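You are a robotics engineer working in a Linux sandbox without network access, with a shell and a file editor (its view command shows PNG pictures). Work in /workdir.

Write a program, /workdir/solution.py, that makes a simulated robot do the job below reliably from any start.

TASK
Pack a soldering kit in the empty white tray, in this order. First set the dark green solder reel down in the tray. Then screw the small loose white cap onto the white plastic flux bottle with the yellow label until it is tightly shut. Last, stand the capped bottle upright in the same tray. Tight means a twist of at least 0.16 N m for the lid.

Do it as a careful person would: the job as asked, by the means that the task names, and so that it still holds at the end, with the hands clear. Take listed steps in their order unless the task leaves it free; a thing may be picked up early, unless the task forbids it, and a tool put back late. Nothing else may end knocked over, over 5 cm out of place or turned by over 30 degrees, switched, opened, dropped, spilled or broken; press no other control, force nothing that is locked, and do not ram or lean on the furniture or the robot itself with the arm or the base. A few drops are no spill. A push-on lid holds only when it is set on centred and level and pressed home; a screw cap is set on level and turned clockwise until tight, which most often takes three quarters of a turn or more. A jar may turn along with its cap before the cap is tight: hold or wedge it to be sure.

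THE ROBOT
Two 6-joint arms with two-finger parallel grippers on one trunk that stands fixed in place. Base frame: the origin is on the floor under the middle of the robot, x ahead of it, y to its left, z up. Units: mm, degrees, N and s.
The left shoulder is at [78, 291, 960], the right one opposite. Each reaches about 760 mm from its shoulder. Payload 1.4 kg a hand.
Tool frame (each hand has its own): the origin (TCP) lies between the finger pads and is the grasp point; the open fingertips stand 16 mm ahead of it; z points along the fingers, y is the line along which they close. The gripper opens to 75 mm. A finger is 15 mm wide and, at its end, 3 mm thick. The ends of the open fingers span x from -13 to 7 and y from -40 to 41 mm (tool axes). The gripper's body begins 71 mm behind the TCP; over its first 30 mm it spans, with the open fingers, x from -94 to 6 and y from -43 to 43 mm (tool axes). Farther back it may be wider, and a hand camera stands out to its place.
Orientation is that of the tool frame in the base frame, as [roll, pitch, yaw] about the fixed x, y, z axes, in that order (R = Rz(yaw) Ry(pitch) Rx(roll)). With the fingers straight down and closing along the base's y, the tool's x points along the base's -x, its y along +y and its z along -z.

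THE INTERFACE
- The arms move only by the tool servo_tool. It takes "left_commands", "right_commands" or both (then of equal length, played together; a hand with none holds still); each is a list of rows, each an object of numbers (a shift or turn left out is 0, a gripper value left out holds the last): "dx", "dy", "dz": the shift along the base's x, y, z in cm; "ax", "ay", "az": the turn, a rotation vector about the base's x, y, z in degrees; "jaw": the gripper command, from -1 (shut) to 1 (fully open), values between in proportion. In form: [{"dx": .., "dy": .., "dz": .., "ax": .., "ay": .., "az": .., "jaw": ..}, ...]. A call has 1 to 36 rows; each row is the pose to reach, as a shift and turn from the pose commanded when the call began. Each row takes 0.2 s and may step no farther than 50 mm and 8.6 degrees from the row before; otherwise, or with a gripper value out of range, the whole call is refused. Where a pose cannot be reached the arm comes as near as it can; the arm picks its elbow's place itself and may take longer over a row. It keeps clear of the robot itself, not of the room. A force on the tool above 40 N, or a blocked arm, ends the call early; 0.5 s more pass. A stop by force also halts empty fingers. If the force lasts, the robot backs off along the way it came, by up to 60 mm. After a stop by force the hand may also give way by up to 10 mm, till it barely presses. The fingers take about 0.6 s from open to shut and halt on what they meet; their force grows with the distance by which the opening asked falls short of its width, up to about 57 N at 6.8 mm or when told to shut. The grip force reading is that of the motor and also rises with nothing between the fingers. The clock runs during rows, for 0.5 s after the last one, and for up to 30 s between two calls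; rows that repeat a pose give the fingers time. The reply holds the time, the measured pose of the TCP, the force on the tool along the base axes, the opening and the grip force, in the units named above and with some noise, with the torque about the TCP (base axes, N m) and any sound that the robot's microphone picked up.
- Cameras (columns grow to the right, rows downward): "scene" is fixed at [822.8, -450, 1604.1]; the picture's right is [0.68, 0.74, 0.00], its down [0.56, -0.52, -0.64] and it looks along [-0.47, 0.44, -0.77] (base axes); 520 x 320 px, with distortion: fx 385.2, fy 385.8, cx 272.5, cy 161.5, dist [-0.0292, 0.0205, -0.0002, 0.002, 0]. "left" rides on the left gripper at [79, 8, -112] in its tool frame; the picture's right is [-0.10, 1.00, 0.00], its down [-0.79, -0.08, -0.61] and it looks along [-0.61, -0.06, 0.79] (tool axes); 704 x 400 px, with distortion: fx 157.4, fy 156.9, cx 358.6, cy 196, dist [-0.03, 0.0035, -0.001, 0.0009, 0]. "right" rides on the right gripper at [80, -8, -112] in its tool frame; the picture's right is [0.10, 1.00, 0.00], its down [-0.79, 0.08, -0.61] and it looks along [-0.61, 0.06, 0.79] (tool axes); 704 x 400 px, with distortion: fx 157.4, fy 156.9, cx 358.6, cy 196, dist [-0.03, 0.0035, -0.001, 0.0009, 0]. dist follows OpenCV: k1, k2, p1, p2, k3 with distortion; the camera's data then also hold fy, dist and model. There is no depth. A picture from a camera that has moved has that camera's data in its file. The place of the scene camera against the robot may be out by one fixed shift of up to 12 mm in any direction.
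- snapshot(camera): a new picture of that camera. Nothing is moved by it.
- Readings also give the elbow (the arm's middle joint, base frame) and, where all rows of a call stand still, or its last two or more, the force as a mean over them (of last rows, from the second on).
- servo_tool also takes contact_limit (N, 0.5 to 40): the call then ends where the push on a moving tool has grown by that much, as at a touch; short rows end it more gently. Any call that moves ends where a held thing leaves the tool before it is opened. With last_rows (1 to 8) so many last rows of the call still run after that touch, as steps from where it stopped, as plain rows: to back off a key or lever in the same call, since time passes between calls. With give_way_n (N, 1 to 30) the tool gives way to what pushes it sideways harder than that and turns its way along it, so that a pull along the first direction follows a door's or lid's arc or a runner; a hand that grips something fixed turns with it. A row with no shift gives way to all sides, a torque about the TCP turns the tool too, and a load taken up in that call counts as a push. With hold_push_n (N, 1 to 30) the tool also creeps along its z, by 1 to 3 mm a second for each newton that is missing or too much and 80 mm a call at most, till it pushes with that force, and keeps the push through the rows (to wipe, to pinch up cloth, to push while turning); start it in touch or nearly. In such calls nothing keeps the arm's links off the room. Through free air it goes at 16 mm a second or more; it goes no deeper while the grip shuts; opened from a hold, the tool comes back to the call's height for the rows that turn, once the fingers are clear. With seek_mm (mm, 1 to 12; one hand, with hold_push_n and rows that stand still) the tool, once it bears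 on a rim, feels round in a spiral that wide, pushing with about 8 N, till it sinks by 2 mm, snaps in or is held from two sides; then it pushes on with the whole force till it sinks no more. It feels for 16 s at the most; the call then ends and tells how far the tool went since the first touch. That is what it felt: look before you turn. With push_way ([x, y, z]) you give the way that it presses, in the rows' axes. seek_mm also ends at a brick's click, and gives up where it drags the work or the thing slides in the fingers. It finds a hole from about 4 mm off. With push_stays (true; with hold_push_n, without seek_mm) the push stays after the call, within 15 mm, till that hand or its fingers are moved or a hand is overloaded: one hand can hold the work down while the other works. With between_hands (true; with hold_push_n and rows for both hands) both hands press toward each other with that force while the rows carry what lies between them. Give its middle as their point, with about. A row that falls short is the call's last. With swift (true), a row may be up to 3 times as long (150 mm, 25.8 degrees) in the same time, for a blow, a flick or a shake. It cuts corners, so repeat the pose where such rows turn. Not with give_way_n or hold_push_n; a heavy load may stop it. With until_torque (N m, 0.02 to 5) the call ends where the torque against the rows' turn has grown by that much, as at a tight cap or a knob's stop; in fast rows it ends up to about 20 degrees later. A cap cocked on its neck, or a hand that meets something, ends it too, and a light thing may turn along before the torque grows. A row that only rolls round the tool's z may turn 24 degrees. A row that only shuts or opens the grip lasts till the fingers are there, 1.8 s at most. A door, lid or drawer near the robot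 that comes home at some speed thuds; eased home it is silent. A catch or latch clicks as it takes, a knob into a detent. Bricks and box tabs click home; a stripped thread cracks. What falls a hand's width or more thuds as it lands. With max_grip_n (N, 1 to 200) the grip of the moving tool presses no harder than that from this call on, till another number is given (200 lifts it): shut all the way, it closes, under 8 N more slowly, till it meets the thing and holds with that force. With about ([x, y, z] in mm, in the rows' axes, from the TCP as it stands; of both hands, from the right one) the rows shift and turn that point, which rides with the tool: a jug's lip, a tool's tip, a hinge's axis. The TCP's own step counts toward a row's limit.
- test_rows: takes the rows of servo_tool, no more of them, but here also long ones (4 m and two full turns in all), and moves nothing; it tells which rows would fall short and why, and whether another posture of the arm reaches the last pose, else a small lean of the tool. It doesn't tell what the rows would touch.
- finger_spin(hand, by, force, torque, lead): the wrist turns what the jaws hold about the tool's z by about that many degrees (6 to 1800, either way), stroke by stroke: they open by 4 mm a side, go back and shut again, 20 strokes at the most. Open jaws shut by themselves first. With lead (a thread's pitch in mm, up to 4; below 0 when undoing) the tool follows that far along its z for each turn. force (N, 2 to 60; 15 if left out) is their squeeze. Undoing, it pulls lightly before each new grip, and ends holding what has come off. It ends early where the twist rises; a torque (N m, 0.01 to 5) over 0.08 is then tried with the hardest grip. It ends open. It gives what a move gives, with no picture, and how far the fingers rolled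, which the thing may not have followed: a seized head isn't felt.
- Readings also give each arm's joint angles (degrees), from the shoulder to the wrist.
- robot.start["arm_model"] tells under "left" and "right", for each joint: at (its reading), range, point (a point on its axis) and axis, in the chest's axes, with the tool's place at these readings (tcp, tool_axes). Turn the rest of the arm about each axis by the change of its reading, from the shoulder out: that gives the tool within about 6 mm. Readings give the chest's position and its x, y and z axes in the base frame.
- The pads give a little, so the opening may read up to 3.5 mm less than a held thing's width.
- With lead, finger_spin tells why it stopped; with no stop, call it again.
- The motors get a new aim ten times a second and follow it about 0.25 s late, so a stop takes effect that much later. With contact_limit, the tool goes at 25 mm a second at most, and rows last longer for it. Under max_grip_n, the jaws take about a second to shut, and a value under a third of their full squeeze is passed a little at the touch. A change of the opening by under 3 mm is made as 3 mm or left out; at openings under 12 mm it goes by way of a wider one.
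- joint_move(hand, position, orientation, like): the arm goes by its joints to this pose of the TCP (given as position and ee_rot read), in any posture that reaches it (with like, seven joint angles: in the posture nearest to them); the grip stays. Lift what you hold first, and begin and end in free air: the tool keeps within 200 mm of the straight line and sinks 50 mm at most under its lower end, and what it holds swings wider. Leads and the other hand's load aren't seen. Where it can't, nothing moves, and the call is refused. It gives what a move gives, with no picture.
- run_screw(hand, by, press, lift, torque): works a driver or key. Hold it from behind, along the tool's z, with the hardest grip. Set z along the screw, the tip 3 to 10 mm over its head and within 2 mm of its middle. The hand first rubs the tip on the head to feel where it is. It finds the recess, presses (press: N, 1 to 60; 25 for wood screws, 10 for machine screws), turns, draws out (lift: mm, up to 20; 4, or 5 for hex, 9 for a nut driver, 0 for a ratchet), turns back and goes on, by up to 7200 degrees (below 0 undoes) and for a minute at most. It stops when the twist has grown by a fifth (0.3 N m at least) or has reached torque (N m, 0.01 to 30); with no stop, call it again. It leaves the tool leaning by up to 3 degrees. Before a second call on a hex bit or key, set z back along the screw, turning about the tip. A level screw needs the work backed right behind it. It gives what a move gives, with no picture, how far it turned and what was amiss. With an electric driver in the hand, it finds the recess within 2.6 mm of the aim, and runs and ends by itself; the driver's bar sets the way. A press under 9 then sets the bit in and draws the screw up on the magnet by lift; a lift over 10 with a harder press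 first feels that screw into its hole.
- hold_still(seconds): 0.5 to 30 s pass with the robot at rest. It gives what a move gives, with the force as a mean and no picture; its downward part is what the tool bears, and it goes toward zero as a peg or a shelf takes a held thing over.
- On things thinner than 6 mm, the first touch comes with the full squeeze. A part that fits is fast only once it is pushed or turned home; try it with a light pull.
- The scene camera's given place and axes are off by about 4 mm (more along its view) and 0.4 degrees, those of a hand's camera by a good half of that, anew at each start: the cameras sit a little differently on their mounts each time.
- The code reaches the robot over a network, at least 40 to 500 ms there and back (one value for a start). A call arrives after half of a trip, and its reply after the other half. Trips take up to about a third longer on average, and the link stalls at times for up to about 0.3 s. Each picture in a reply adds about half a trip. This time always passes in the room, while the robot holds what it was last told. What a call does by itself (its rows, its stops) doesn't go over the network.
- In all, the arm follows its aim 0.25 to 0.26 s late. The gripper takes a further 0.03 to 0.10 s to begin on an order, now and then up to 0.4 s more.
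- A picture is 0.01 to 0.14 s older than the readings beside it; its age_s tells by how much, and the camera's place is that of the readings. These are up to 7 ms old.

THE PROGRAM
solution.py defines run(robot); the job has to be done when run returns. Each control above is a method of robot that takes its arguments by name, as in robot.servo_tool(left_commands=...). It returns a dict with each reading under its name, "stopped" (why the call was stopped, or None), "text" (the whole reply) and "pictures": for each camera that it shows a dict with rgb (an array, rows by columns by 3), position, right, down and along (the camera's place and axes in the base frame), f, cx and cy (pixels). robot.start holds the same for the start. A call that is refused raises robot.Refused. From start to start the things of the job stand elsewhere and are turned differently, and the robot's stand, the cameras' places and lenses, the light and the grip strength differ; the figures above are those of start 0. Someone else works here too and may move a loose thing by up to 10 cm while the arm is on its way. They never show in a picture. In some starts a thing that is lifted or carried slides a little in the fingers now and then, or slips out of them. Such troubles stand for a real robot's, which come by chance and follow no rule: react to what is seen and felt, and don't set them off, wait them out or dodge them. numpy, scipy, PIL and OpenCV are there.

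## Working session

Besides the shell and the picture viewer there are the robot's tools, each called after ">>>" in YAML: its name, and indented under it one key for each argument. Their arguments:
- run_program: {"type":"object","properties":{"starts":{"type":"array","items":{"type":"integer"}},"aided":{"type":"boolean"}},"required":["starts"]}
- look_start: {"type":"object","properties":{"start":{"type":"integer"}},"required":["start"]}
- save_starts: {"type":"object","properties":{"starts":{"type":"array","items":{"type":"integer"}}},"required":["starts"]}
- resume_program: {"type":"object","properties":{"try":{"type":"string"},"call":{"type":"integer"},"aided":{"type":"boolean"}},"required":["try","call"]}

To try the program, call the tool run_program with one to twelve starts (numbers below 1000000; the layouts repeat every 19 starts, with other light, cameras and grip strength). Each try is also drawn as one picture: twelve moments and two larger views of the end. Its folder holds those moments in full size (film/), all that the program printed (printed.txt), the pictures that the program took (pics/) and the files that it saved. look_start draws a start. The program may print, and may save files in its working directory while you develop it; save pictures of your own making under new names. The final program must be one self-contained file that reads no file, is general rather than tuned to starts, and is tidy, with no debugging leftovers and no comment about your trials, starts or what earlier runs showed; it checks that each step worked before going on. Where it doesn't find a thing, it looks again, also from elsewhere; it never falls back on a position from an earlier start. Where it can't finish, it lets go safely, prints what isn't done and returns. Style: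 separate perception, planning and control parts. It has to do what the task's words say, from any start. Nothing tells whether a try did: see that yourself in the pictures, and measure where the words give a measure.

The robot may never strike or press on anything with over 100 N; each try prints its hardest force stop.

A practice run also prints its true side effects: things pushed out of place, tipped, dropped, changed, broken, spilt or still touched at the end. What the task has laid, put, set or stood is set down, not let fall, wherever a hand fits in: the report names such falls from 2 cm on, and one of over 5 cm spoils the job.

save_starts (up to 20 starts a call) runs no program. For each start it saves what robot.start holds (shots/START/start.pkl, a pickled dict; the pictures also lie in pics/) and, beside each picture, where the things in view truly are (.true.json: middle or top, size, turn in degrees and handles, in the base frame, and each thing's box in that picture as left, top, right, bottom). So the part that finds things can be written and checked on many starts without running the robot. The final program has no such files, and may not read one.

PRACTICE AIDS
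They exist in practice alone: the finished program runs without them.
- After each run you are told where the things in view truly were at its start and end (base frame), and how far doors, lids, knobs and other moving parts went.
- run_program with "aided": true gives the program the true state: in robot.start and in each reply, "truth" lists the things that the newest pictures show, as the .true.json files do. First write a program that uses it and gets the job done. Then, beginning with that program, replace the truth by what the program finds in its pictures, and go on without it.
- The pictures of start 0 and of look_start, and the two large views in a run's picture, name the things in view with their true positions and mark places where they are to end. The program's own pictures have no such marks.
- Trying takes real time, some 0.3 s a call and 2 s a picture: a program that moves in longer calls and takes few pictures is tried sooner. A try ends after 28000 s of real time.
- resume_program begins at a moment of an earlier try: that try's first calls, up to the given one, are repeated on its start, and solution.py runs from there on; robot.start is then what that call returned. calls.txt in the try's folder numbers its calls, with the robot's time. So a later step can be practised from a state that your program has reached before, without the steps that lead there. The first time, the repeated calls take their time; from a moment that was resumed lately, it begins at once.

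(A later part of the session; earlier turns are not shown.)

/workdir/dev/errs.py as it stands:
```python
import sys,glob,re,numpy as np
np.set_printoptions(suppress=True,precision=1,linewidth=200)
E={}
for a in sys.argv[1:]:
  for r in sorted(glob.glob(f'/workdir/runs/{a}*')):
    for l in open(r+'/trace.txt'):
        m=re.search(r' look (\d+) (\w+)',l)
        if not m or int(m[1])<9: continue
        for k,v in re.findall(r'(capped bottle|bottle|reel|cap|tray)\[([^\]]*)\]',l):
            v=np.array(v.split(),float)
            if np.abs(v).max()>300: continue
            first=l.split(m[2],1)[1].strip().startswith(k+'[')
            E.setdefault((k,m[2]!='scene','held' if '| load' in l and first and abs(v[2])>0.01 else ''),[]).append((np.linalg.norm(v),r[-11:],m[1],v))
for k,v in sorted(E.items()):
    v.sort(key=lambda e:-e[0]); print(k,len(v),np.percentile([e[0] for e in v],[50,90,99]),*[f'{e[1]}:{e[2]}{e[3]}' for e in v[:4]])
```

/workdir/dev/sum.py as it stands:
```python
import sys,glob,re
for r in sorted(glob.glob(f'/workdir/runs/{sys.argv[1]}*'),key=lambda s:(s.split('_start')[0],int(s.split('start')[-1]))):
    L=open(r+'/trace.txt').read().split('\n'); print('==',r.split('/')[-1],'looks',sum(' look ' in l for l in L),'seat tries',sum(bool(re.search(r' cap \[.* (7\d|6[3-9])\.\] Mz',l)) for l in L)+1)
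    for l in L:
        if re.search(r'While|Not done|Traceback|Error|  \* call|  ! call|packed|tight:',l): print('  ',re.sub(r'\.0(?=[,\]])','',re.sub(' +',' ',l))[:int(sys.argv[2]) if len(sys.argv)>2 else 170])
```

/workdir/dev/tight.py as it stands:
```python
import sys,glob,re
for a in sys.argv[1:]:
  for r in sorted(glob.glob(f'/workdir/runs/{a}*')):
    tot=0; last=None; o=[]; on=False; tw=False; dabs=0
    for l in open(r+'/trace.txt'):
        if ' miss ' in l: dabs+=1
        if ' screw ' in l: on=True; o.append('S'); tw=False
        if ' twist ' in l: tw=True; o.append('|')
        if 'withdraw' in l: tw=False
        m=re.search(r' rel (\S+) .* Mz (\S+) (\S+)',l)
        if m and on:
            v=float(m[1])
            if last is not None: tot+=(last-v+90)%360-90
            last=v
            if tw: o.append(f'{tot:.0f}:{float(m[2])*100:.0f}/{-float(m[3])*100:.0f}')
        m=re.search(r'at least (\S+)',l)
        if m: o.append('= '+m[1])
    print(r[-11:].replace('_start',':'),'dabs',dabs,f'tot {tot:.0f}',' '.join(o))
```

>>> run_program:
  starts: [65,66,67,68,69,70,71,72,73,74,75,76]
  aided: true

```text
start 65: the program ran to its end; ended at 389 s after 203 calls; force stops 0; side effects: none; picture: runs/033_start65/film.png
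truly, at the start (base frame, mm): solder reel middle [434.0, -451.0, 772.0], turned -53.0 degrees; parts tray middle [550.0, -182.0, 765.0], turned 173.0 degrees; flux bottle middle [428.0, 43.0, 814.0], turned -112.0 degrees; lid middle [490.0, 167.0, 758.0], turned -90.0 degrees
truly, at the end (base frame, mm): solder reel middle [542.0, -229.0, 776.0], turned -64.0 degrees; parts tray middle [550.0, -182.0, 765.0], turned 173.0 degrees; flux bottle middle [570.0, -143.0, 818.0], turned -127.0 degrees; lid middle [570.0, -143.0, 877.0], turned 51.0 degrees
truly, parts that move: inspect button slides from 0 (shut) to 3 (open) mm: -0 at the start, -0 to -0 on the way, -0 at the end; read code button slides from 0 (shut) to 3 (open) mm: -0 at the start, -0 to -0 on the way, -0 at the end; tester hood turns from 0 (shut) to 92 (open) degrees: -0 at the start, -0 to -0 on the way, -0 at the end; test button slides from 0 (shut) to 3 (open) mm: -0 at the start, -0 to -0 on the way, -0 at the end; tool drawer slides from 0 (shut) to 380 (open) mm: 0 at the start, 0 to 0 on the way, 0 at the end; belt speed dial turns from -90 (shut) to 90 (open) degrees: 0 at the start, 0 to 0 on the way, 0 at the end; spares drawer slides from 0 (shut) to 380 (open) mm: 0 at the start, 0 to 0 on the way, 0 at the end
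While trying to set the reel down in the tray: the right arm was stopped: stopped in row 3 (right hand): the held thing left the tool; the commanded pose is now
The cap is tight: both hands felt at least 0.43 N m.
The kit is packed.

start 66: the program ran to its end; ended at 340 s after 198 calls; force stops 0; side effects: none; picture: runs/033_start66/film.png
truly, at the start (base frame, mm): solder reel middle [675.0, -319.0, 772.0], turned 104.0 degrees; parts tray middle [521.0, -131.0, 765.0], turned -142.0 degrees; flux bottle middle [489.0, 124.0, 814.0], turned 175.0 degrees; lid middle [570.0, 270.0, 758.0], turned -90.0 degrees
truly, at the end (base frame, mm): solder reel middle [548.0, -169.0, 776.0], turned 127.0 degrees; parts tray middle [521.0, -131.0, 765.0], turned -142.0 degrees; flux bottle middle [492.0, -94.0, 818.0], turned 148.0 degrees; lid middle [492.0, -94.0, 877.0], turned 139.0 degrees
truly, parts that move: tester hood turns from 0 (shut) to 92 (open) degrees: -0 at the start, -0 to -0 on the way, -0 at the end; test button slides from 0 (shut) to 3 (open) mm: -0 at the start, -0 to -0 on the way, -0 at the end; tool drawer slides from 0 (shut) to 380 (open) mm: 0 at the start, 0 to 0 on the way, 0 at the end; belt speed dial turns from -90 (shut) to 90 (open) degrees: 0 at the start, 0 to 0 on the way, 0 at the end; spares drawer slides from 0 (shut) to 380 (open) mm: 0 at the start, 0 to 0 on the way, 0 at the end; inspect button slides from 0 (shut) to 3 (open) mm: -0 at the start, -0 to -0 on the way, -0 at the end; read code button slides from 0 (shut) to 3 (open) mm: -0 at the start, -0 to -0 on the way, -0 at the end; calibrate button slides from 0 (shut) to 3 (open) mm: -0 at the start, -0 to -0 on the way, -0 at the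 end
The cap is tight: both hands felt at least 0.40 N m.
The kit is packed.

start 67: the program ran to its end; ended at 306 s after 165 calls; force stops 0; side effects: none; picture: runs/033_start67/film.png
truly, at the start (base frame, mm): solder reel middle [525.0, -397.0, 772.0], turned -44.0 degrees; parts tray middle [524.0, -86.0, 765.0], turned 169.0 degrees; flux bottle middle [398.0, 141.0, 814.0], turned 144.0 degrees; lid middle [490.0, 214.0, 758.0], turned -90.0 degrees
truly, at the end (base frame, mm): solder reel middle [514.0, -134.0, 776.0], turned 67.0 degrees; parts tray middle [524.0, -86.0, 765.0], turned 169.0 degrees; flux bottle middle [547.0, -50.0, 818.0], turned 129.0 degrees; lid middle [547.0, -50.0, 877.0], turned 56.0 degrees
truly, parts that move: inspect button slides from 0 (shut) to 3 (open) mm: -0 at the start, -0 to -0 on the way, -0 at the end; tester hood turns from 0 (shut) to 92 (open) degrees: -0 at the start, -0 to -0 on the way, -0 at the end; test button slides from 0 (shut) to 3 (open) mm: -0 at the start, -0 to -0 on the way, -0 at the end; tool drawer slides from 0 (shut) to 380 (open) mm: 0 at the start, 0 to 0 on the way, 0 at the end; belt speed dial turns from -90 (shut) to 90 (open) degrees: 0 at the start, 0 to 0 on the way, 0 at the end; spares drawer slides from 0 (shut) to 380 (open) mm: 0 at the start, 0 to 0 on the way, 0 at the end; read code button slides from 0 (shut) to 3 (open) mm: -0 at the start, -0 to -0 on the way, -0 at the end
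While trying to set the reel down in the tray: the right arm was stopped: stopped in row 4 (right hand): the held thing left the tool; the commanded pose is now
The cap is tight: both hands felt at least 0.31 N m.
The kit is packed.

start 68: the program ran to its end; ended at 345 s after 180 calls; force stops 0; side effects: none; picture: runs/033_start68/film.png
truly, at the start (base frame, mm): solder reel middle [560.0, -228.0, 772.0], turned -153.0 degrees; parts tray middle [486.0, -13.0, 765.0], turned -85.0 degrees; flux bottle middle [496.0, 170.0, 814.0], turned 95.0 degrees; lid middle [490.0, 239.0, 758.0], turned -90.0 degrees
truly, at the end (base frame, mm): solder reel middle [433.0, -18.0, 776.0], turned -140.0 degrees; parts tray middle [486.0, -13.0, 765.0], turned -85.0 degrees; flux bottle middle [527.0, -9.0, 818.0], turned 71.0 degrees
truly, parts that move: inspect button slides from 0 (shut) to 3 (open) mm: -0 at the start, -0 to -0 on the way, -0 at the end; tester hood turns from 0 (shut) to 92 (open) degrees: -0 at the start, -0 to -0 on the way, -0 at the end; test button slides from 0 (shut) to 3 (open) mm: -0 at the start, -0 to -0 on the way, -0 at the end; tool drawer slides from 0 (shut) to 380 (open) mm: 0 at the start, 0 to 0 on the way, 0 at the end; spares drawer slides from 0 (shut) to 380 (open) mm: 0 at the start, 0 to 0 on the way, 0 at the end; read code button slides from 0 (shut) to 3 (open) mm: -0 at the start, -0 to -0 on the way, -0 at the end; calibrate button slides from 0 (shut) to 3 (open) mm: -0 at the start, -0 to -0 on the way, -0 at the end
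While trying to set the reel down in the tray: the reel is no longer where it was.
The cap is tight: both hands felt at least 0.42 N m.
The kit is packed.

start 69: the program ran to its end; ended at 274 s after 166 calls; force stops 0; side effects: none; picture: runs/033_start69/film.png
truly, at the start (base frame, mm): solder reel middle [511.0, -243.0, 772.0], turned 41.0 degrees; parts tray middle [466.0, 17.0, 765.0], turned -179.0 degrees; flux bottle middle [502.0, 196.0, 814.0], turned 130.0 degrees; lid middle [419.0, 270.0, 758.0], turned -90.0 degrees; calibration plate middle [644.0, 95.0, 757.0], turned -86.0 degrees
truly, at the end (base frame, mm): solder reel middle [460.0, -34.0, 776.0], turned 68.0 degrees; parts tray middle [466.0, 17.0, 765.0], turned -179.0 degrees; flux bottle middle [480.0, 58.0, 818.0], turned 86.0 degrees; lid middle [480.0, 58.0, 877.0], turned -27.0 degrees
truly, parts that move: inspect button slides from 0 (shut) to 3 (open) mm: -0 at the start, -0 to -0 on the way, -0 at the end; tester hood turns from 0 (shut) to 92 (open) degrees: -0 at the start, -0 to -0 on the way, -0 at the end; test button slides from 0 (shut) to 3 (open) mm: -0 at the start, -0 to -0 on the way, -0 at the end; tool drawer slides from 0 (shut) to 380 (open) mm: 0 at the start, 0 to 0 on the way, 0 at the end; spares drawer slides from 0 (shut) to 380 (open) mm: 0 at the start, 0 to 0 on the way, 0 at the end; read code button slides from 0 (shut) to 3 (open) mm: -0 at the start, -0 to -0 on the way, -0 at the end; stock cupboard door turns from 0 (shut) to 110 (open) degrees: 0 at the start, 0 to 0 on the way, 0 at the end
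The cap is tight: both hands felt at least 0.49 N m.
The kit is packed.

start 70: the program ran to its end; ended at 256 s after 159 calls; force stops 0; side effects: none; picture: runs/033_start70/film.png
truly, at the start (base frame, mm): solder reel middle [387.0, -293.0, 772.0], turned 91.0 degrees; parts tray middle [420.0, -118.0, 765.0], turned -58.0 degrees; flux bottle middle [480.0, 130.0, 814.0], turned 147.0 degrees; lid middle [394.0, 170.0, 758.0], turned -90.0 degrees; calibration plate middle [619.0, -5.0, 757.0], turned -86.0 degrees; power board middle [669.0, 132.0, 781.0], turned -90.0 degrees; power board middle [669.0, 205.0, 781.0], turned -92.0 degrees; board tray middle [669.0, 205.0, 761.0], turned -90.0 degrees; test button middle [655.0, -460.0, 794.0], slid to -0.0 (shut 0.0, open 3.0); plug-in relay middle [687.0, 194.0, 771.0], turned -92.0 degrees; power board middle [669.0, 278.0, 781.0], turned -89.0 degrees
truly, at the end (base frame, mm): solder reel middle [374.0, -147.0, 776.0], turned 36.0 degrees; parts tray middle [420.0, -118.0, 765.0], turned -58.0 degrees; flux bottle middle [455.0, -100.0, 818.0], turned 138.0 degrees; lid middle [455.0, -100.0, 877.0], turned -5.0 degrees; tester hood middle [673.0, -315.0, 837.0], turned to -0.0 degrees (shut 0.0, open 92.0); test button middle [655.0, -460.0, 794.0], slid to -0.0 (shut 0.0, open 3.0); inspect button middle [672.0, 390.0, 808.0], slid to -0.0 (shut 0.0, open 3.0)
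truly, parts that move: test button slides from 0 (shut) to 3 (open) mm: -0 at the start, -0 to -0 on the way, -0 at the end; inspect button slides from 0 (shut) to 3 (open) mm: -0 at the start, -0 to -0 on the way, -0 at the end; read code button slides from 0 (shut) to 3 (open) mm: -0 at the start, -0 to -0 on the way, -0 at the end; calibrate button slides from 0 (shut) to 3 (open) mm: -0 at the start, -0 to -0 on the way, -0 at the end; blue bar lamp switch turns from -35 (shut) to 35 (open) degrees: 35 at the start, 35 to 35 on the way, 35 at the end; tester hood turns from 0 (shut) to 92 (open) degrees: -0 at the start, -0 to -0 on the way, -0 at the end; tool drawer slides from 0 (shut) to 380 (open) mm: 0 at the start, 0 to 0 on the way, 0 at the end; spares drawer slides from 0 (shut) to 380 (open) mm: 0 at the start, 0 to 0 on the way, 0 at the end
The cap is tight: both hands felt at least 0.32 N m.
The kit is packed.

start 71: the program ran to its end; ended at 286 s after 176 calls; force stops 0; side effects: none; picture: runs/033_start71/film.png
truly, at the start (base frame, mm): solder reel middle [578.0, -311.0, 772.0], turned -159.0 degrees; parts tray middle [500.0, -67.0, 765.0], turned 123.0 degrees; flux bottle middle [477.0, 151.0, 814.0], turned -34.0 degrees; lid middle [519.0, 220.0, 758.0], turned -90.0 degrees
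truly, at the end (base frame, mm): solder reel middle [458.0, -95.0, 776.0], turned -135.0 degrees; parts tray middle [500.0, -67.0, 765.0], turned 123.0 degrees; flux bottle middle [527.0, -36.0, 818.0], turned -37.0 degrees; lid middle [527.0, -36.0, 877.0], turned 51.0 degrees
truly, parts that move: inspect button slides from 0 (shut) to 3 (open) mm: -0 at the start, -0 to -0 on the way, -0 at the end; read code button slides from 0 (shut) to 3 (open) mm: -0 at the start, -0 to -0 on the way, -0 at the end; tester hood turns from 0 (shut) to 92 (open) degrees: -0 at the start, -0 to -0 on the way, -0 at the end; test button slides from 0 (shut) to 3 (open) mm: -0 at the start, -0 to -0 on the way, -0 at the end; tool drawer slides from 0 (shut) to 380 (open) mm: 0 at the start, 0 to 0 on the way, 0 at the end; spares drawer slides from 0 (shut) to 380 (open) mm: 0 at the start, 0 to 0 on the way, 0 at the end; calibrate button slides from 0 (shut) to 3 (open) mm: -0 at the start, -0 to -0 on the way, -0 at the end
While trying to set the reel down in the tray: the right arm was stopped: stopped in row 4 (right hand): the held thing left the tool; the commanded pose is now
The cap is tight: both hands felt at least 0.42 N m.
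The kit is packed.

start 72: the program ran to its end; ended at 320 s after 165 calls; force stops 0; side effects: none; picture: runs/033_start72/film.png
truly, at the start (base frame, mm): solder reel middle [384.0, -204.0, 772.0], turned 51.0 degrees; parts tray middle [430.0, -38.0, 765.0], turned 86.0 degrees; flux bottle middle [402.0, 142.0, 814.0], turned 150.0 degrees; lid middle [415.0, 270.0, 758.0], turned -90.0 degrees; calibration plate middle [640.0, 95.0, 757.0], turned -86.0 degrees; power board middle [690.0, 232.0, 781.0], turned -90.0 degrees; power board middle [690.0, 305.0, 781.0], turned -92.0 degrees; test button middle [655.0, -360.0, 794.0], slid to -0.0 (shut 0.0, open 3.0); board tray middle [690.0, 305.0, 761.0], turned -90.0 degrees; plug-in relay middle [708.0, 294.0, 771.0], turned -92.0 degrees; power board middle [690.0, 378.0, 781.0], turned -89.0 degrees
truly, at the end (base frame, mm): solder reel middle [474.0, -44.0, 776.0], turned 109.0 degrees; parts tray middle [430.0, -38.0, 765.0], turned 86.0 degrees; flux bottle middle [393.0, -21.0, 818.0], turned 123.0 degrees; lid middle [393.0, -21.0, 877.0], turned -21.0 degrees; test button middle [655.0, -360.0, 794.0], slid to -0.0 (shut 0.0, open 3.0)
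truly, parts that move: test button slides from 0 (shut) to 3 (open) mm: -0 at the start, -0 to -0 on the way, -0 at the end; inspect button slides from 0 (shut) to 3 (open) mm: -0 at the start, -0 to -0 on the way, -0 at the end; read code button slides from 0 (shut) to 3 (open) mm: -0 at the start, -0 to -0 on the way, -0 at the end; calibrate button slides from 0 (shut) to 3 (open) mm: -0 at the start, -0 to -0 on the way, -0 at the end; tester hood turns from 0 (shut) to 92 (open) degrees: -0 at the start, -0 to -0 on the way, -0 at the end; tool drawer slides from 0 (shut) to 380 (open) mm: 0 at the start, 0 to 0 on the way, 0 at the end; spares drawer slides from 0 (shut) to 380 (open) mm: 0 at the start, 0 to 0 on the way, 0 at the end
The cap is tight: both hands felt at least 0.52 N m.
The kit is packed.

start 73: the program ran to its end; ended at 258 s after 145 calls; force stops 0; side effects: none; picture: runs/033_start73/film.png
truly, at the start (base frame, mm): solder reel middle [407.0, -318.0, 772.0], turned 102.0 degrees; parts tray middle [512.0, -88.0, 765.0], turned 176.0 degrees; flux bottle middle [415.0, 81.0, 814.0], turned -135.0 degrees; lid middle [456.0, 220.0, 758.0], turned -90.0 degrees
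truly, at the end (base frame, mm): solder reel middle [509.0, -137.0, 776.0], turned -176.0 degrees; parts tray middle [512.0, -88.0, 765.0], turned 176.0 degrees; flux bottle middle [531.0, -49.0, 818.0], turned -168.0 degrees; lid middle [531.0, -49.0, 877.0], turned 31.0 degrees
truly, parts that move: inspect button slides from 0 (shut) to 3 (open) mm: -0 at the start, -0 to -0 on the way, -0 at the end; read code button slides from 0 (shut) to 3 (open) mm: -0 at the start, -0 to -0 on the way, -0 at the end; tester hood turns from 0 (shut) to 92 (open) degrees: -0 at the start, -0 to -0 on the way, -0 at the end; test button slides from 0 (shut) to 3 (open) mm: -0 at the start, -0 to -0 on the way, -0 at the end; tool drawer slides from 0 (shut) to 380 (open) mm: 0 at the start, 0 to 0 on the way, 0 at the end; spares drawer slides from 0 (shut) to 380 (open) mm: 0 at the start, 0 to 0 on the way, 0 at the end; calibrate button slides from 0 (shut) to 3 (open) mm: -0 at the start, -0 to -0 on the way, -0 at the end; stock cupboard door turns from 0 (shut) to 110 (open) degrees: 0 at the start, 0 to 0 on the way, 0 at the end
The cap is tight: both hands felt at least 0.42 N m.
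The kit is packed.

start 74: the program ran to its end; ended at 316 s after 174 calls; force stops 0; side effects: none; picture: runs/033_start74/film.png
truly, at the start (base frame, mm): solder reel middle [558.0, -274.0, 772.0], turned -151.0 degrees; parts tray middle [517.0, -125.0, 765.0], turned -97.0 degrees; flux bottle middle [548.0, 192.0, 814.0], turned -65.0 degrees; lid middle [472.0, 220.0, 758.0], turned -90.0 degrees
truly, at the end (base frame, mm): solder reel middle [561.0, -133.0, 776.0], turned -109.0 degrees; parts tray middle [517.0, -125.0, 765.0], turned -97.0 degrees; flux bottle middle [465.0, -136.0, 818.0], turned -104.0 degrees; lid middle [465.0, -136.0, 877.0], turned -15.0 degrees
truly, parts that move: tester hood turns from 0 (shut) to 92 (open) degrees: -0 at the start, -0 to -0 on the way, -0 at the end; tool drawer slides from 0 (shut) to 380 (open) mm: 0 at the start, 0 to 0 on the way, 0 at the end; test button slides from 0 (shut) to 3 (open) mm: -0 at the start, -0 to -0 on the way, -0 at the end; spares drawer slides from 0 (shut) to 380 (open) mm: 0 at the start, 0 to 0 on the way, 0 at the end; inspect button slides from 0 (shut) to 3 (open) mm: -0 at the start, -0 to -0 on the way, -0 at the end; read code button slides from 0 (shut) to 3 (open) mm: -0 at the start, -0 to -0 on the way, -0 at the end; calibrate button slides from 0 (shut) to 3 (open) mm: -0 at the start, -0 to -0 on the way, -0 at the end; stock cupboard door turns from 0 (shut) to 110 (open) degrees: 0 at the start, 0 to 0 on the way, 0 at the end
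The cap is tight: both hands felt at least 0.31 N m.
The kit is packed.

start 75: the program ran to its end; ended at 281 s after 167 calls; force stops 0; side effects: none; picture: runs/033_start75/film.png
truly, at the start (base frame, mm): solder reel middle [542.0, -199.0, 772.0], turned 134.0 degrees; parts tray middle [499.0, -60.0, 765.0], turned -90.0 degrees; flux bottle middle [472.0, 140.0, 814.0], turned -119.0 degrees; lid middle [469.0, 270.0, 758.0], turned -90.0 degrees
truly, at the end (base frame, mm): solder reel middle [544.0, -62.0, 776.0], turned 108.0 degrees; parts tray middle [499.0, -60.0, 765.0], turned -90.0 degrees; flux bottle middle [457.0, -43.0, 818.0], turned -145.0 degrees; lid middle [457.0, -43.0, 877.0], turned 42.0 degrees
truly, parts that move: tester hood turns from 0 (shut) to 92 (open) degrees: -0 at the start, -0 to -0 on the way, -0 at the end; test button slides from 0 (shut) to 3 (open) mm: -0 at the start, -0 to -0 on the way, -0 at the end; tool drawer slides from 0 (shut) to 380 (open) mm: 0 at the start, 0 to 0 on the way, 0 at the end; spares drawer slides from 0 (shut) to 380 (open) mm: 0 at the start, 0 to 0 on the way, 0 at the end; inspect button slides from 0 (shut) to 3 (open) mm: -0 at the start, -0 to -0 on the way, -0 at the end; read code button slides from 0 (shut) to 3 (open) mm: -0 at the start, -0 to -0 on the way, -0 at the end; stock cupboard door turns from 0 (shut) to 110 (open) degrees: 0 at the start, 0 to 0 on the way, 0 at the end
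The cap is tight: both hands felt at least 0.36 N m.
The kit is packed.

start 76: the program ran to its end; ended at 279 s after 154 calls; force stops 0; side effects: none; picture: runs/033_start76/film.png
truly, at the start (base frame, mm): solder reel middle [483.0, -223.0, 772.0], turned 173.0 degrees; parts tray middle [512.0, -75.0, 765.0], turned 81.0 degrees; flux bottle middle [423.0, 121.0, 814.0], turned -31.0 degrees; lid middle [432.0, 270.0, 758.0], turned -90.0 degrees; calibration plate middle [657.0, 95.0, 757.0], turned -86.0 degrees
truly, at the end (base frame, mm): solder reel middle [556.0, -83.0, 776.0], turned -153.0 degrees; parts tray middle [512.0, -75.0, 765.0], turned 81.0 degrees; flux bottle middle [475.0, -54.0, 818.0], turned -51.0 degrees; lid middle [475.0, -54.0, 877.0], turned 48.0 degrees
truly, parts that move: inspect button slides from 0 (shut) to 3 (open) mm: -0 at the start, -0 to -0 on the way, -0 at the end; tester hood turns from 0 (shut) to 92 (open) degrees: -0 at the start, -0 to -0 on the way, -0 at the end; test button slides from 0 (shut) to 3 (open) mm: -0 at the start, -0 to -0 on the way, -0 at the end; tool drawer slides from 0 (shut) to 380 (open) mm: 0 at the start, 0 to 0 on the way, 0 at the end; spares drawer slides from 0 (shut) to 380 (open) mm: 0 at the start, 0 to 0 on the way, 0 at the end; stock cupboard door turns from 0 (shut) to 110 (open) degrees: 0 at the start, 0 to 0 on the way, 0 at the end; read code button slides from 0 (shut) to 3 (open) mm: -0 at the start, -0 to -0 on the way, -0 at the end
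While trying to set the reel down in the tray: the reel is no longer where it was.
The cap is tight: both hands felt at least 0.32 N m.
The kit is packed.
```

```bash
cd /workdir && python3 dev/tight.py 033; python3 dev/sum.py 033 130 | head -120; python3 dev/errs.py 033
```

```text
033:65 dabs 4 tot 271 S S | 239:7/3 245:6/2 249:14/13 255:21/9 261:31/13 266:29/18 269:37/20 272:41/31 272:53/49 271:14/17 = 0.43
033:66 dabs 3 tot 270 S S | 240:6/5 246:15/3 252:17/10 257:25/15 263:26/21 269:34/26 270:33/25 272:66/49 271:14/20 = 0.40
033:67 dabs 0 tot 269 S S | 240:7/1 246:11/2 251:18/6 256:25/17 259:27/16 265:33/21 268:33/18 270:45/33 270:11/13 = 0.31
033:68 dabs 1 tot 270 S S | 238:9/-2 244:12/3 250:18/6 255:22/10 261:28/17 264:35/20 267:33/23 270:37/23 270:54/44 270:15/14 = 0.42
033:69 dabs 0 tot 270 S S | 240:8/3 246:10/1 251:21/12 257:25/15 262:31/22 265:31/24 268:36/21 270:41/32 270:65/52 270:16/21 = 0.49
033:70 dabs 0 tot 270 S S | 241:9/-2 247:13/3 252:22/5 258:22/16 263:32/20 265:34/22 268:34/23 270:44/35 270:11/14 = 0.32
033:71 dabs 2 tot 270 S S | 241:10/1 247:6/5 251:18/7 257:22/12 263:31/20 265:32/20 268:38/24 271:35/25 271:56/45 271:13/25 = 0.42
033:72 dabs 0 tot 270 S S | 240:6/5 246:12/4 251:15/9 257:24/11 262:28/18 264:32/22 267:34/18 270:35/23 270:68/52 270:17/23 = 0.52
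033:73 dabs 2 tot 270 S S | 240:7/-0 246:11/4 250:15/2 256:24/12 262:30/19 264:33/22 267:35/24 270:31/25 271:54/39 270:15/14 = 0.42
033:74 dabs 1 tot 270 S S | 240:9/-1 245:12/-2 251:21/14 256:20/12 262:35/19 265:30/23 268:37/23 270:42/26 270:7/9 = 0.31
033:75 dabs 0 tot 269 S S | 242:5/-1 247:12/4 253:16/9 258:24/13 264:31/23 266:33/16 269:35/22 271:45/38 270:17/21 = 0.36
033:76 dabs 0 tot 269 S S | 241:10/-0 247:11/4 253:20/15 257:27/11 263:32/21 266:33/21 268:37/21 271:44/31 270:13/16 = 0.32
== 033_start65 looks 54 seat tries 7
    53.0 ! call 30 ['stopped in row 3 (right hand): the held thing left the tool; the commanded pose is now the measured one']
   While trying to set the reel down in the tray: the right arm was stopped: stopped in row 3 (right hand): the held thing left the t
   The cap is tight: both hands felt at least 0.43 N m.
   The kit is packed.
== 033_start66 looks 54 seat tries 5
    30.8 * call 14 solder reel [638, -391, 772] tilt 0 yaw 103.0
   The cap is tight: both hands felt at least 0.40 N m.
   The kit is packed.
== 033_start67 looks 43 seat tries 3
    44.9 ! call 26 ['stopped in row 4 (right hand): the held thing left the tool; the commanded pose is now the measured one']
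   While trying to set the reel down in the tray: the right arm was stopped: stopped in row 4 (right hand): the held thing left the t
    191.8 * call 105 lid [402, 139, 874] tilt 1 yaw 100.0
   The cap is tight: both hands felt at least 0.31 N m.
   The kit is packed.
== 033_start68 looks 49 seat tries 4
    31.4 * call 14 solder reel [507, -245, 772] tilt 0 yaw -151.0
   While trying to set the reel down in the tray: the reel is no longer where it was.
    81.3 * call 46 solder reel [433, -18, 776] tilt 0 yaw -140.0
   The cap is tight: both hands felt at least 0.42 N m.
    310.6 * call 159 flux bottle [482, 163, 814] tilt 0 yaw 87.0
    310.6 * call 159 lid [482, 163, 874] tilt 0 yaw 28.0
   The kit is packed.
== 033_start69 looks 45 seat tries 3
    216.3 * call 132 lid [449, 188, 873] tilt 0 yaw 7.0
   The cap is tight: both hands felt at least 0.49 N m.
   The kit is packed.
== 033_start70 looks 45 seat tries 2
   The cap is tight: both hands felt at least 0.32 N m.
   The kit is packed.
== 033_start71 looks 47 seat tries 6
    43.2 ! call 27 ['stopped in row 4 (right hand): the held thing left the tool; the commanded pose is now the measured one']
   While trying to set the reel down in the tray: the right arm was stopped: stopped in row 4 (right hand): the held thing left the t
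   The cap is tight: both hands felt at least 0.42 N m.
   The kit is packed.
== 033_start72 looks 46 seat tries 4
    31.7 * call 14 solder reel [405, -295, 772] tilt 0 yaw 59.0
   The cap is tight: both hands felt at least 0.52 N m.
    308.1 * call 160 lid [393, -21, 877] tilt 0 yaw -21.0
   The kit is packed.
== 033_start73 looks 37 seat tries 5
    121.9 * call 71 flux bottle [412, 84, 814] tilt 0 yaw -137.0
   The cap is tight: both hands felt at least 0.42 N m.
   The kit is packed.
== 033_start74 looks 48 seat tries 5
    31.9 * call 14 solder reel [612, -346, 772] tilt 0 yaw -153.0
    98.9 * call 59 flux bottle [547, 188, 814] tilt 0 yaw -65.0
   The cap is tight: both hands felt at least 0.31 N m.
   The kit is packed.
== 033_start75 looks 44 seat tries 3
   The cap is tight: both hands felt at least 0.36 N m.
   The kit is packed.
== 033_start76 looks 41 seat tries 2
   While trying to set the reel down in the tray: the reel is no longer where it was.
   The cap is tight: both hands felt at least 0.32 N m.
   The kit is packed.
('bottle', False, '') 10 [1.7 2.7 2.8] 033_start71:15[ 2.1 -1.8  0. ] 033_start71:14[ 2.1 -1.7  0. ] 033_start68:10[ 0.2 -2.1  0. ] 033_start68:11[ 0.2 -2.1  0. ]
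('bottle', True, '') 172 [1.8 3.3 4.5] 033_start75:24[0.4 4.9 0. ] 033_start75:25[0.4 4.5 0. ] 033_start70:11[ 4.4 -0.9  0. ] 033_start70:12[ 4.1 -0.5  0. ]
('bottle', True, 'held') 22 [2.1 3.6 5.8] 033_start74:24[-4.3  0.6  3.9] 033_start74:25[-4.5  1.4  3.3] 033_start75:22[0.5 3.5 0.8] 033_start70:21[2.5 1.  1.6]
('cap', False, '') 10 [2.1 2.8 2.9] 033_start71:14[ 2.4 -1.6  0. ] 033_start71:15[ 2.2 -1.8  0. ] 033_start65:15[ 1.8 -1.2  0. ] 033_start65:14[ 1.8 -1.1  0. ]
('cap', True, '') 80 [1.5 3.3 4.4] 033_start66:9[-4.4 -1.6  0. ] 033_start73:16[3.5 2.6 0. ] 033_start70:16[ 3.8 -0.2  0. ] 033_start73:14[2.7 2.5 0. ]
('cap', True, 'held') 57 [1.7 3.2 4.9] 033_start71:30[-1.  -3.2  4.2] 033_start72:33[ 1.7  2.8 -3.1] 033_start73:26[ 2.3  3.  -1.8] 033_start71:36[ 2.3 -0.3 -2.9]
('capped bottle', False, '') 23 [2.2 3.7 3.9] 033_start72:47[ 3.7 -1.5  0. ] 033_start75:45[3.7 0.2 0. ] 033_start75:44[3.7 0.1 0. ] 033_start72:46[ 3.3 -1.4  0. ]
('capped bottle', True, '') 77 [1.8 2.9 3.8] 033_start69:34[-3.  -2.4  0. ] 033_start75:43[ 3.8 -0.4  0. ] 033_start72:45[ 3.4 -1.5  0. ] 033_start65:57[ 2.9 -2.3  0. ]
('capped bottle', True, 'held') 47 [2.  4.  6.1] 033_start74:46[ 3.4 -4.7  2.8] 033_start72:44[ 3.9 -3.5  2.4] 033_start72:43[ 2.1 -2.4  3.5] 033_start65:54[ 0.  -4.1  1.4]
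('reel', False, '') 33 [2.5 3.9 4.7] 033_start76:10[ 1.1 -4.9  0. ] 033_start76:11[ 0.9 -4.   0. ] 033_start65:58[ 1.1 -3.8  0. ] 033_start65:59[ 1.1 -3.7  0. ]
('reel', True, '') 226 [2.8 4.5 6.3] 033_start74:10[-1.1 -6.9  0. ] 033_start71:11[ 4.9 -4.8  0. ] 033_start72:12[ 5.9 -2.4  0. ] 033_start74:11[-0.8 -6.2  0. ]
('reel', True, 'held') 51 [4.2 6.1 8.2] 033_start70:16[ 7.7  2.8 -0.4] 033_start70:15[ 6.7  4.5 -1.4] 033_start72:15[5.2 4.8 1.8] 033_start67:20[2.5 5.7 0.3]
('tray', False, '') 49 [2.  2.9 3.2] 033_start70:13[3.1 1.  0. ] 033_start74:32[-1.6 -2.8  0. ] 033_start71:49[ 1.8 -2.6  0. ] 033_start71:50[ 1.6 -2.7  0. ]
('tray', True, '') 260 [2.1 3.3 4.1] 033_start74:25[-1.3 -4.2  0. ] 033_start74:26[-1.3 -4.1  0. ] 033_start74:24[-1.2 -4.1  0. ] 033_start74:23[-1.  -3.9  0. ]
```

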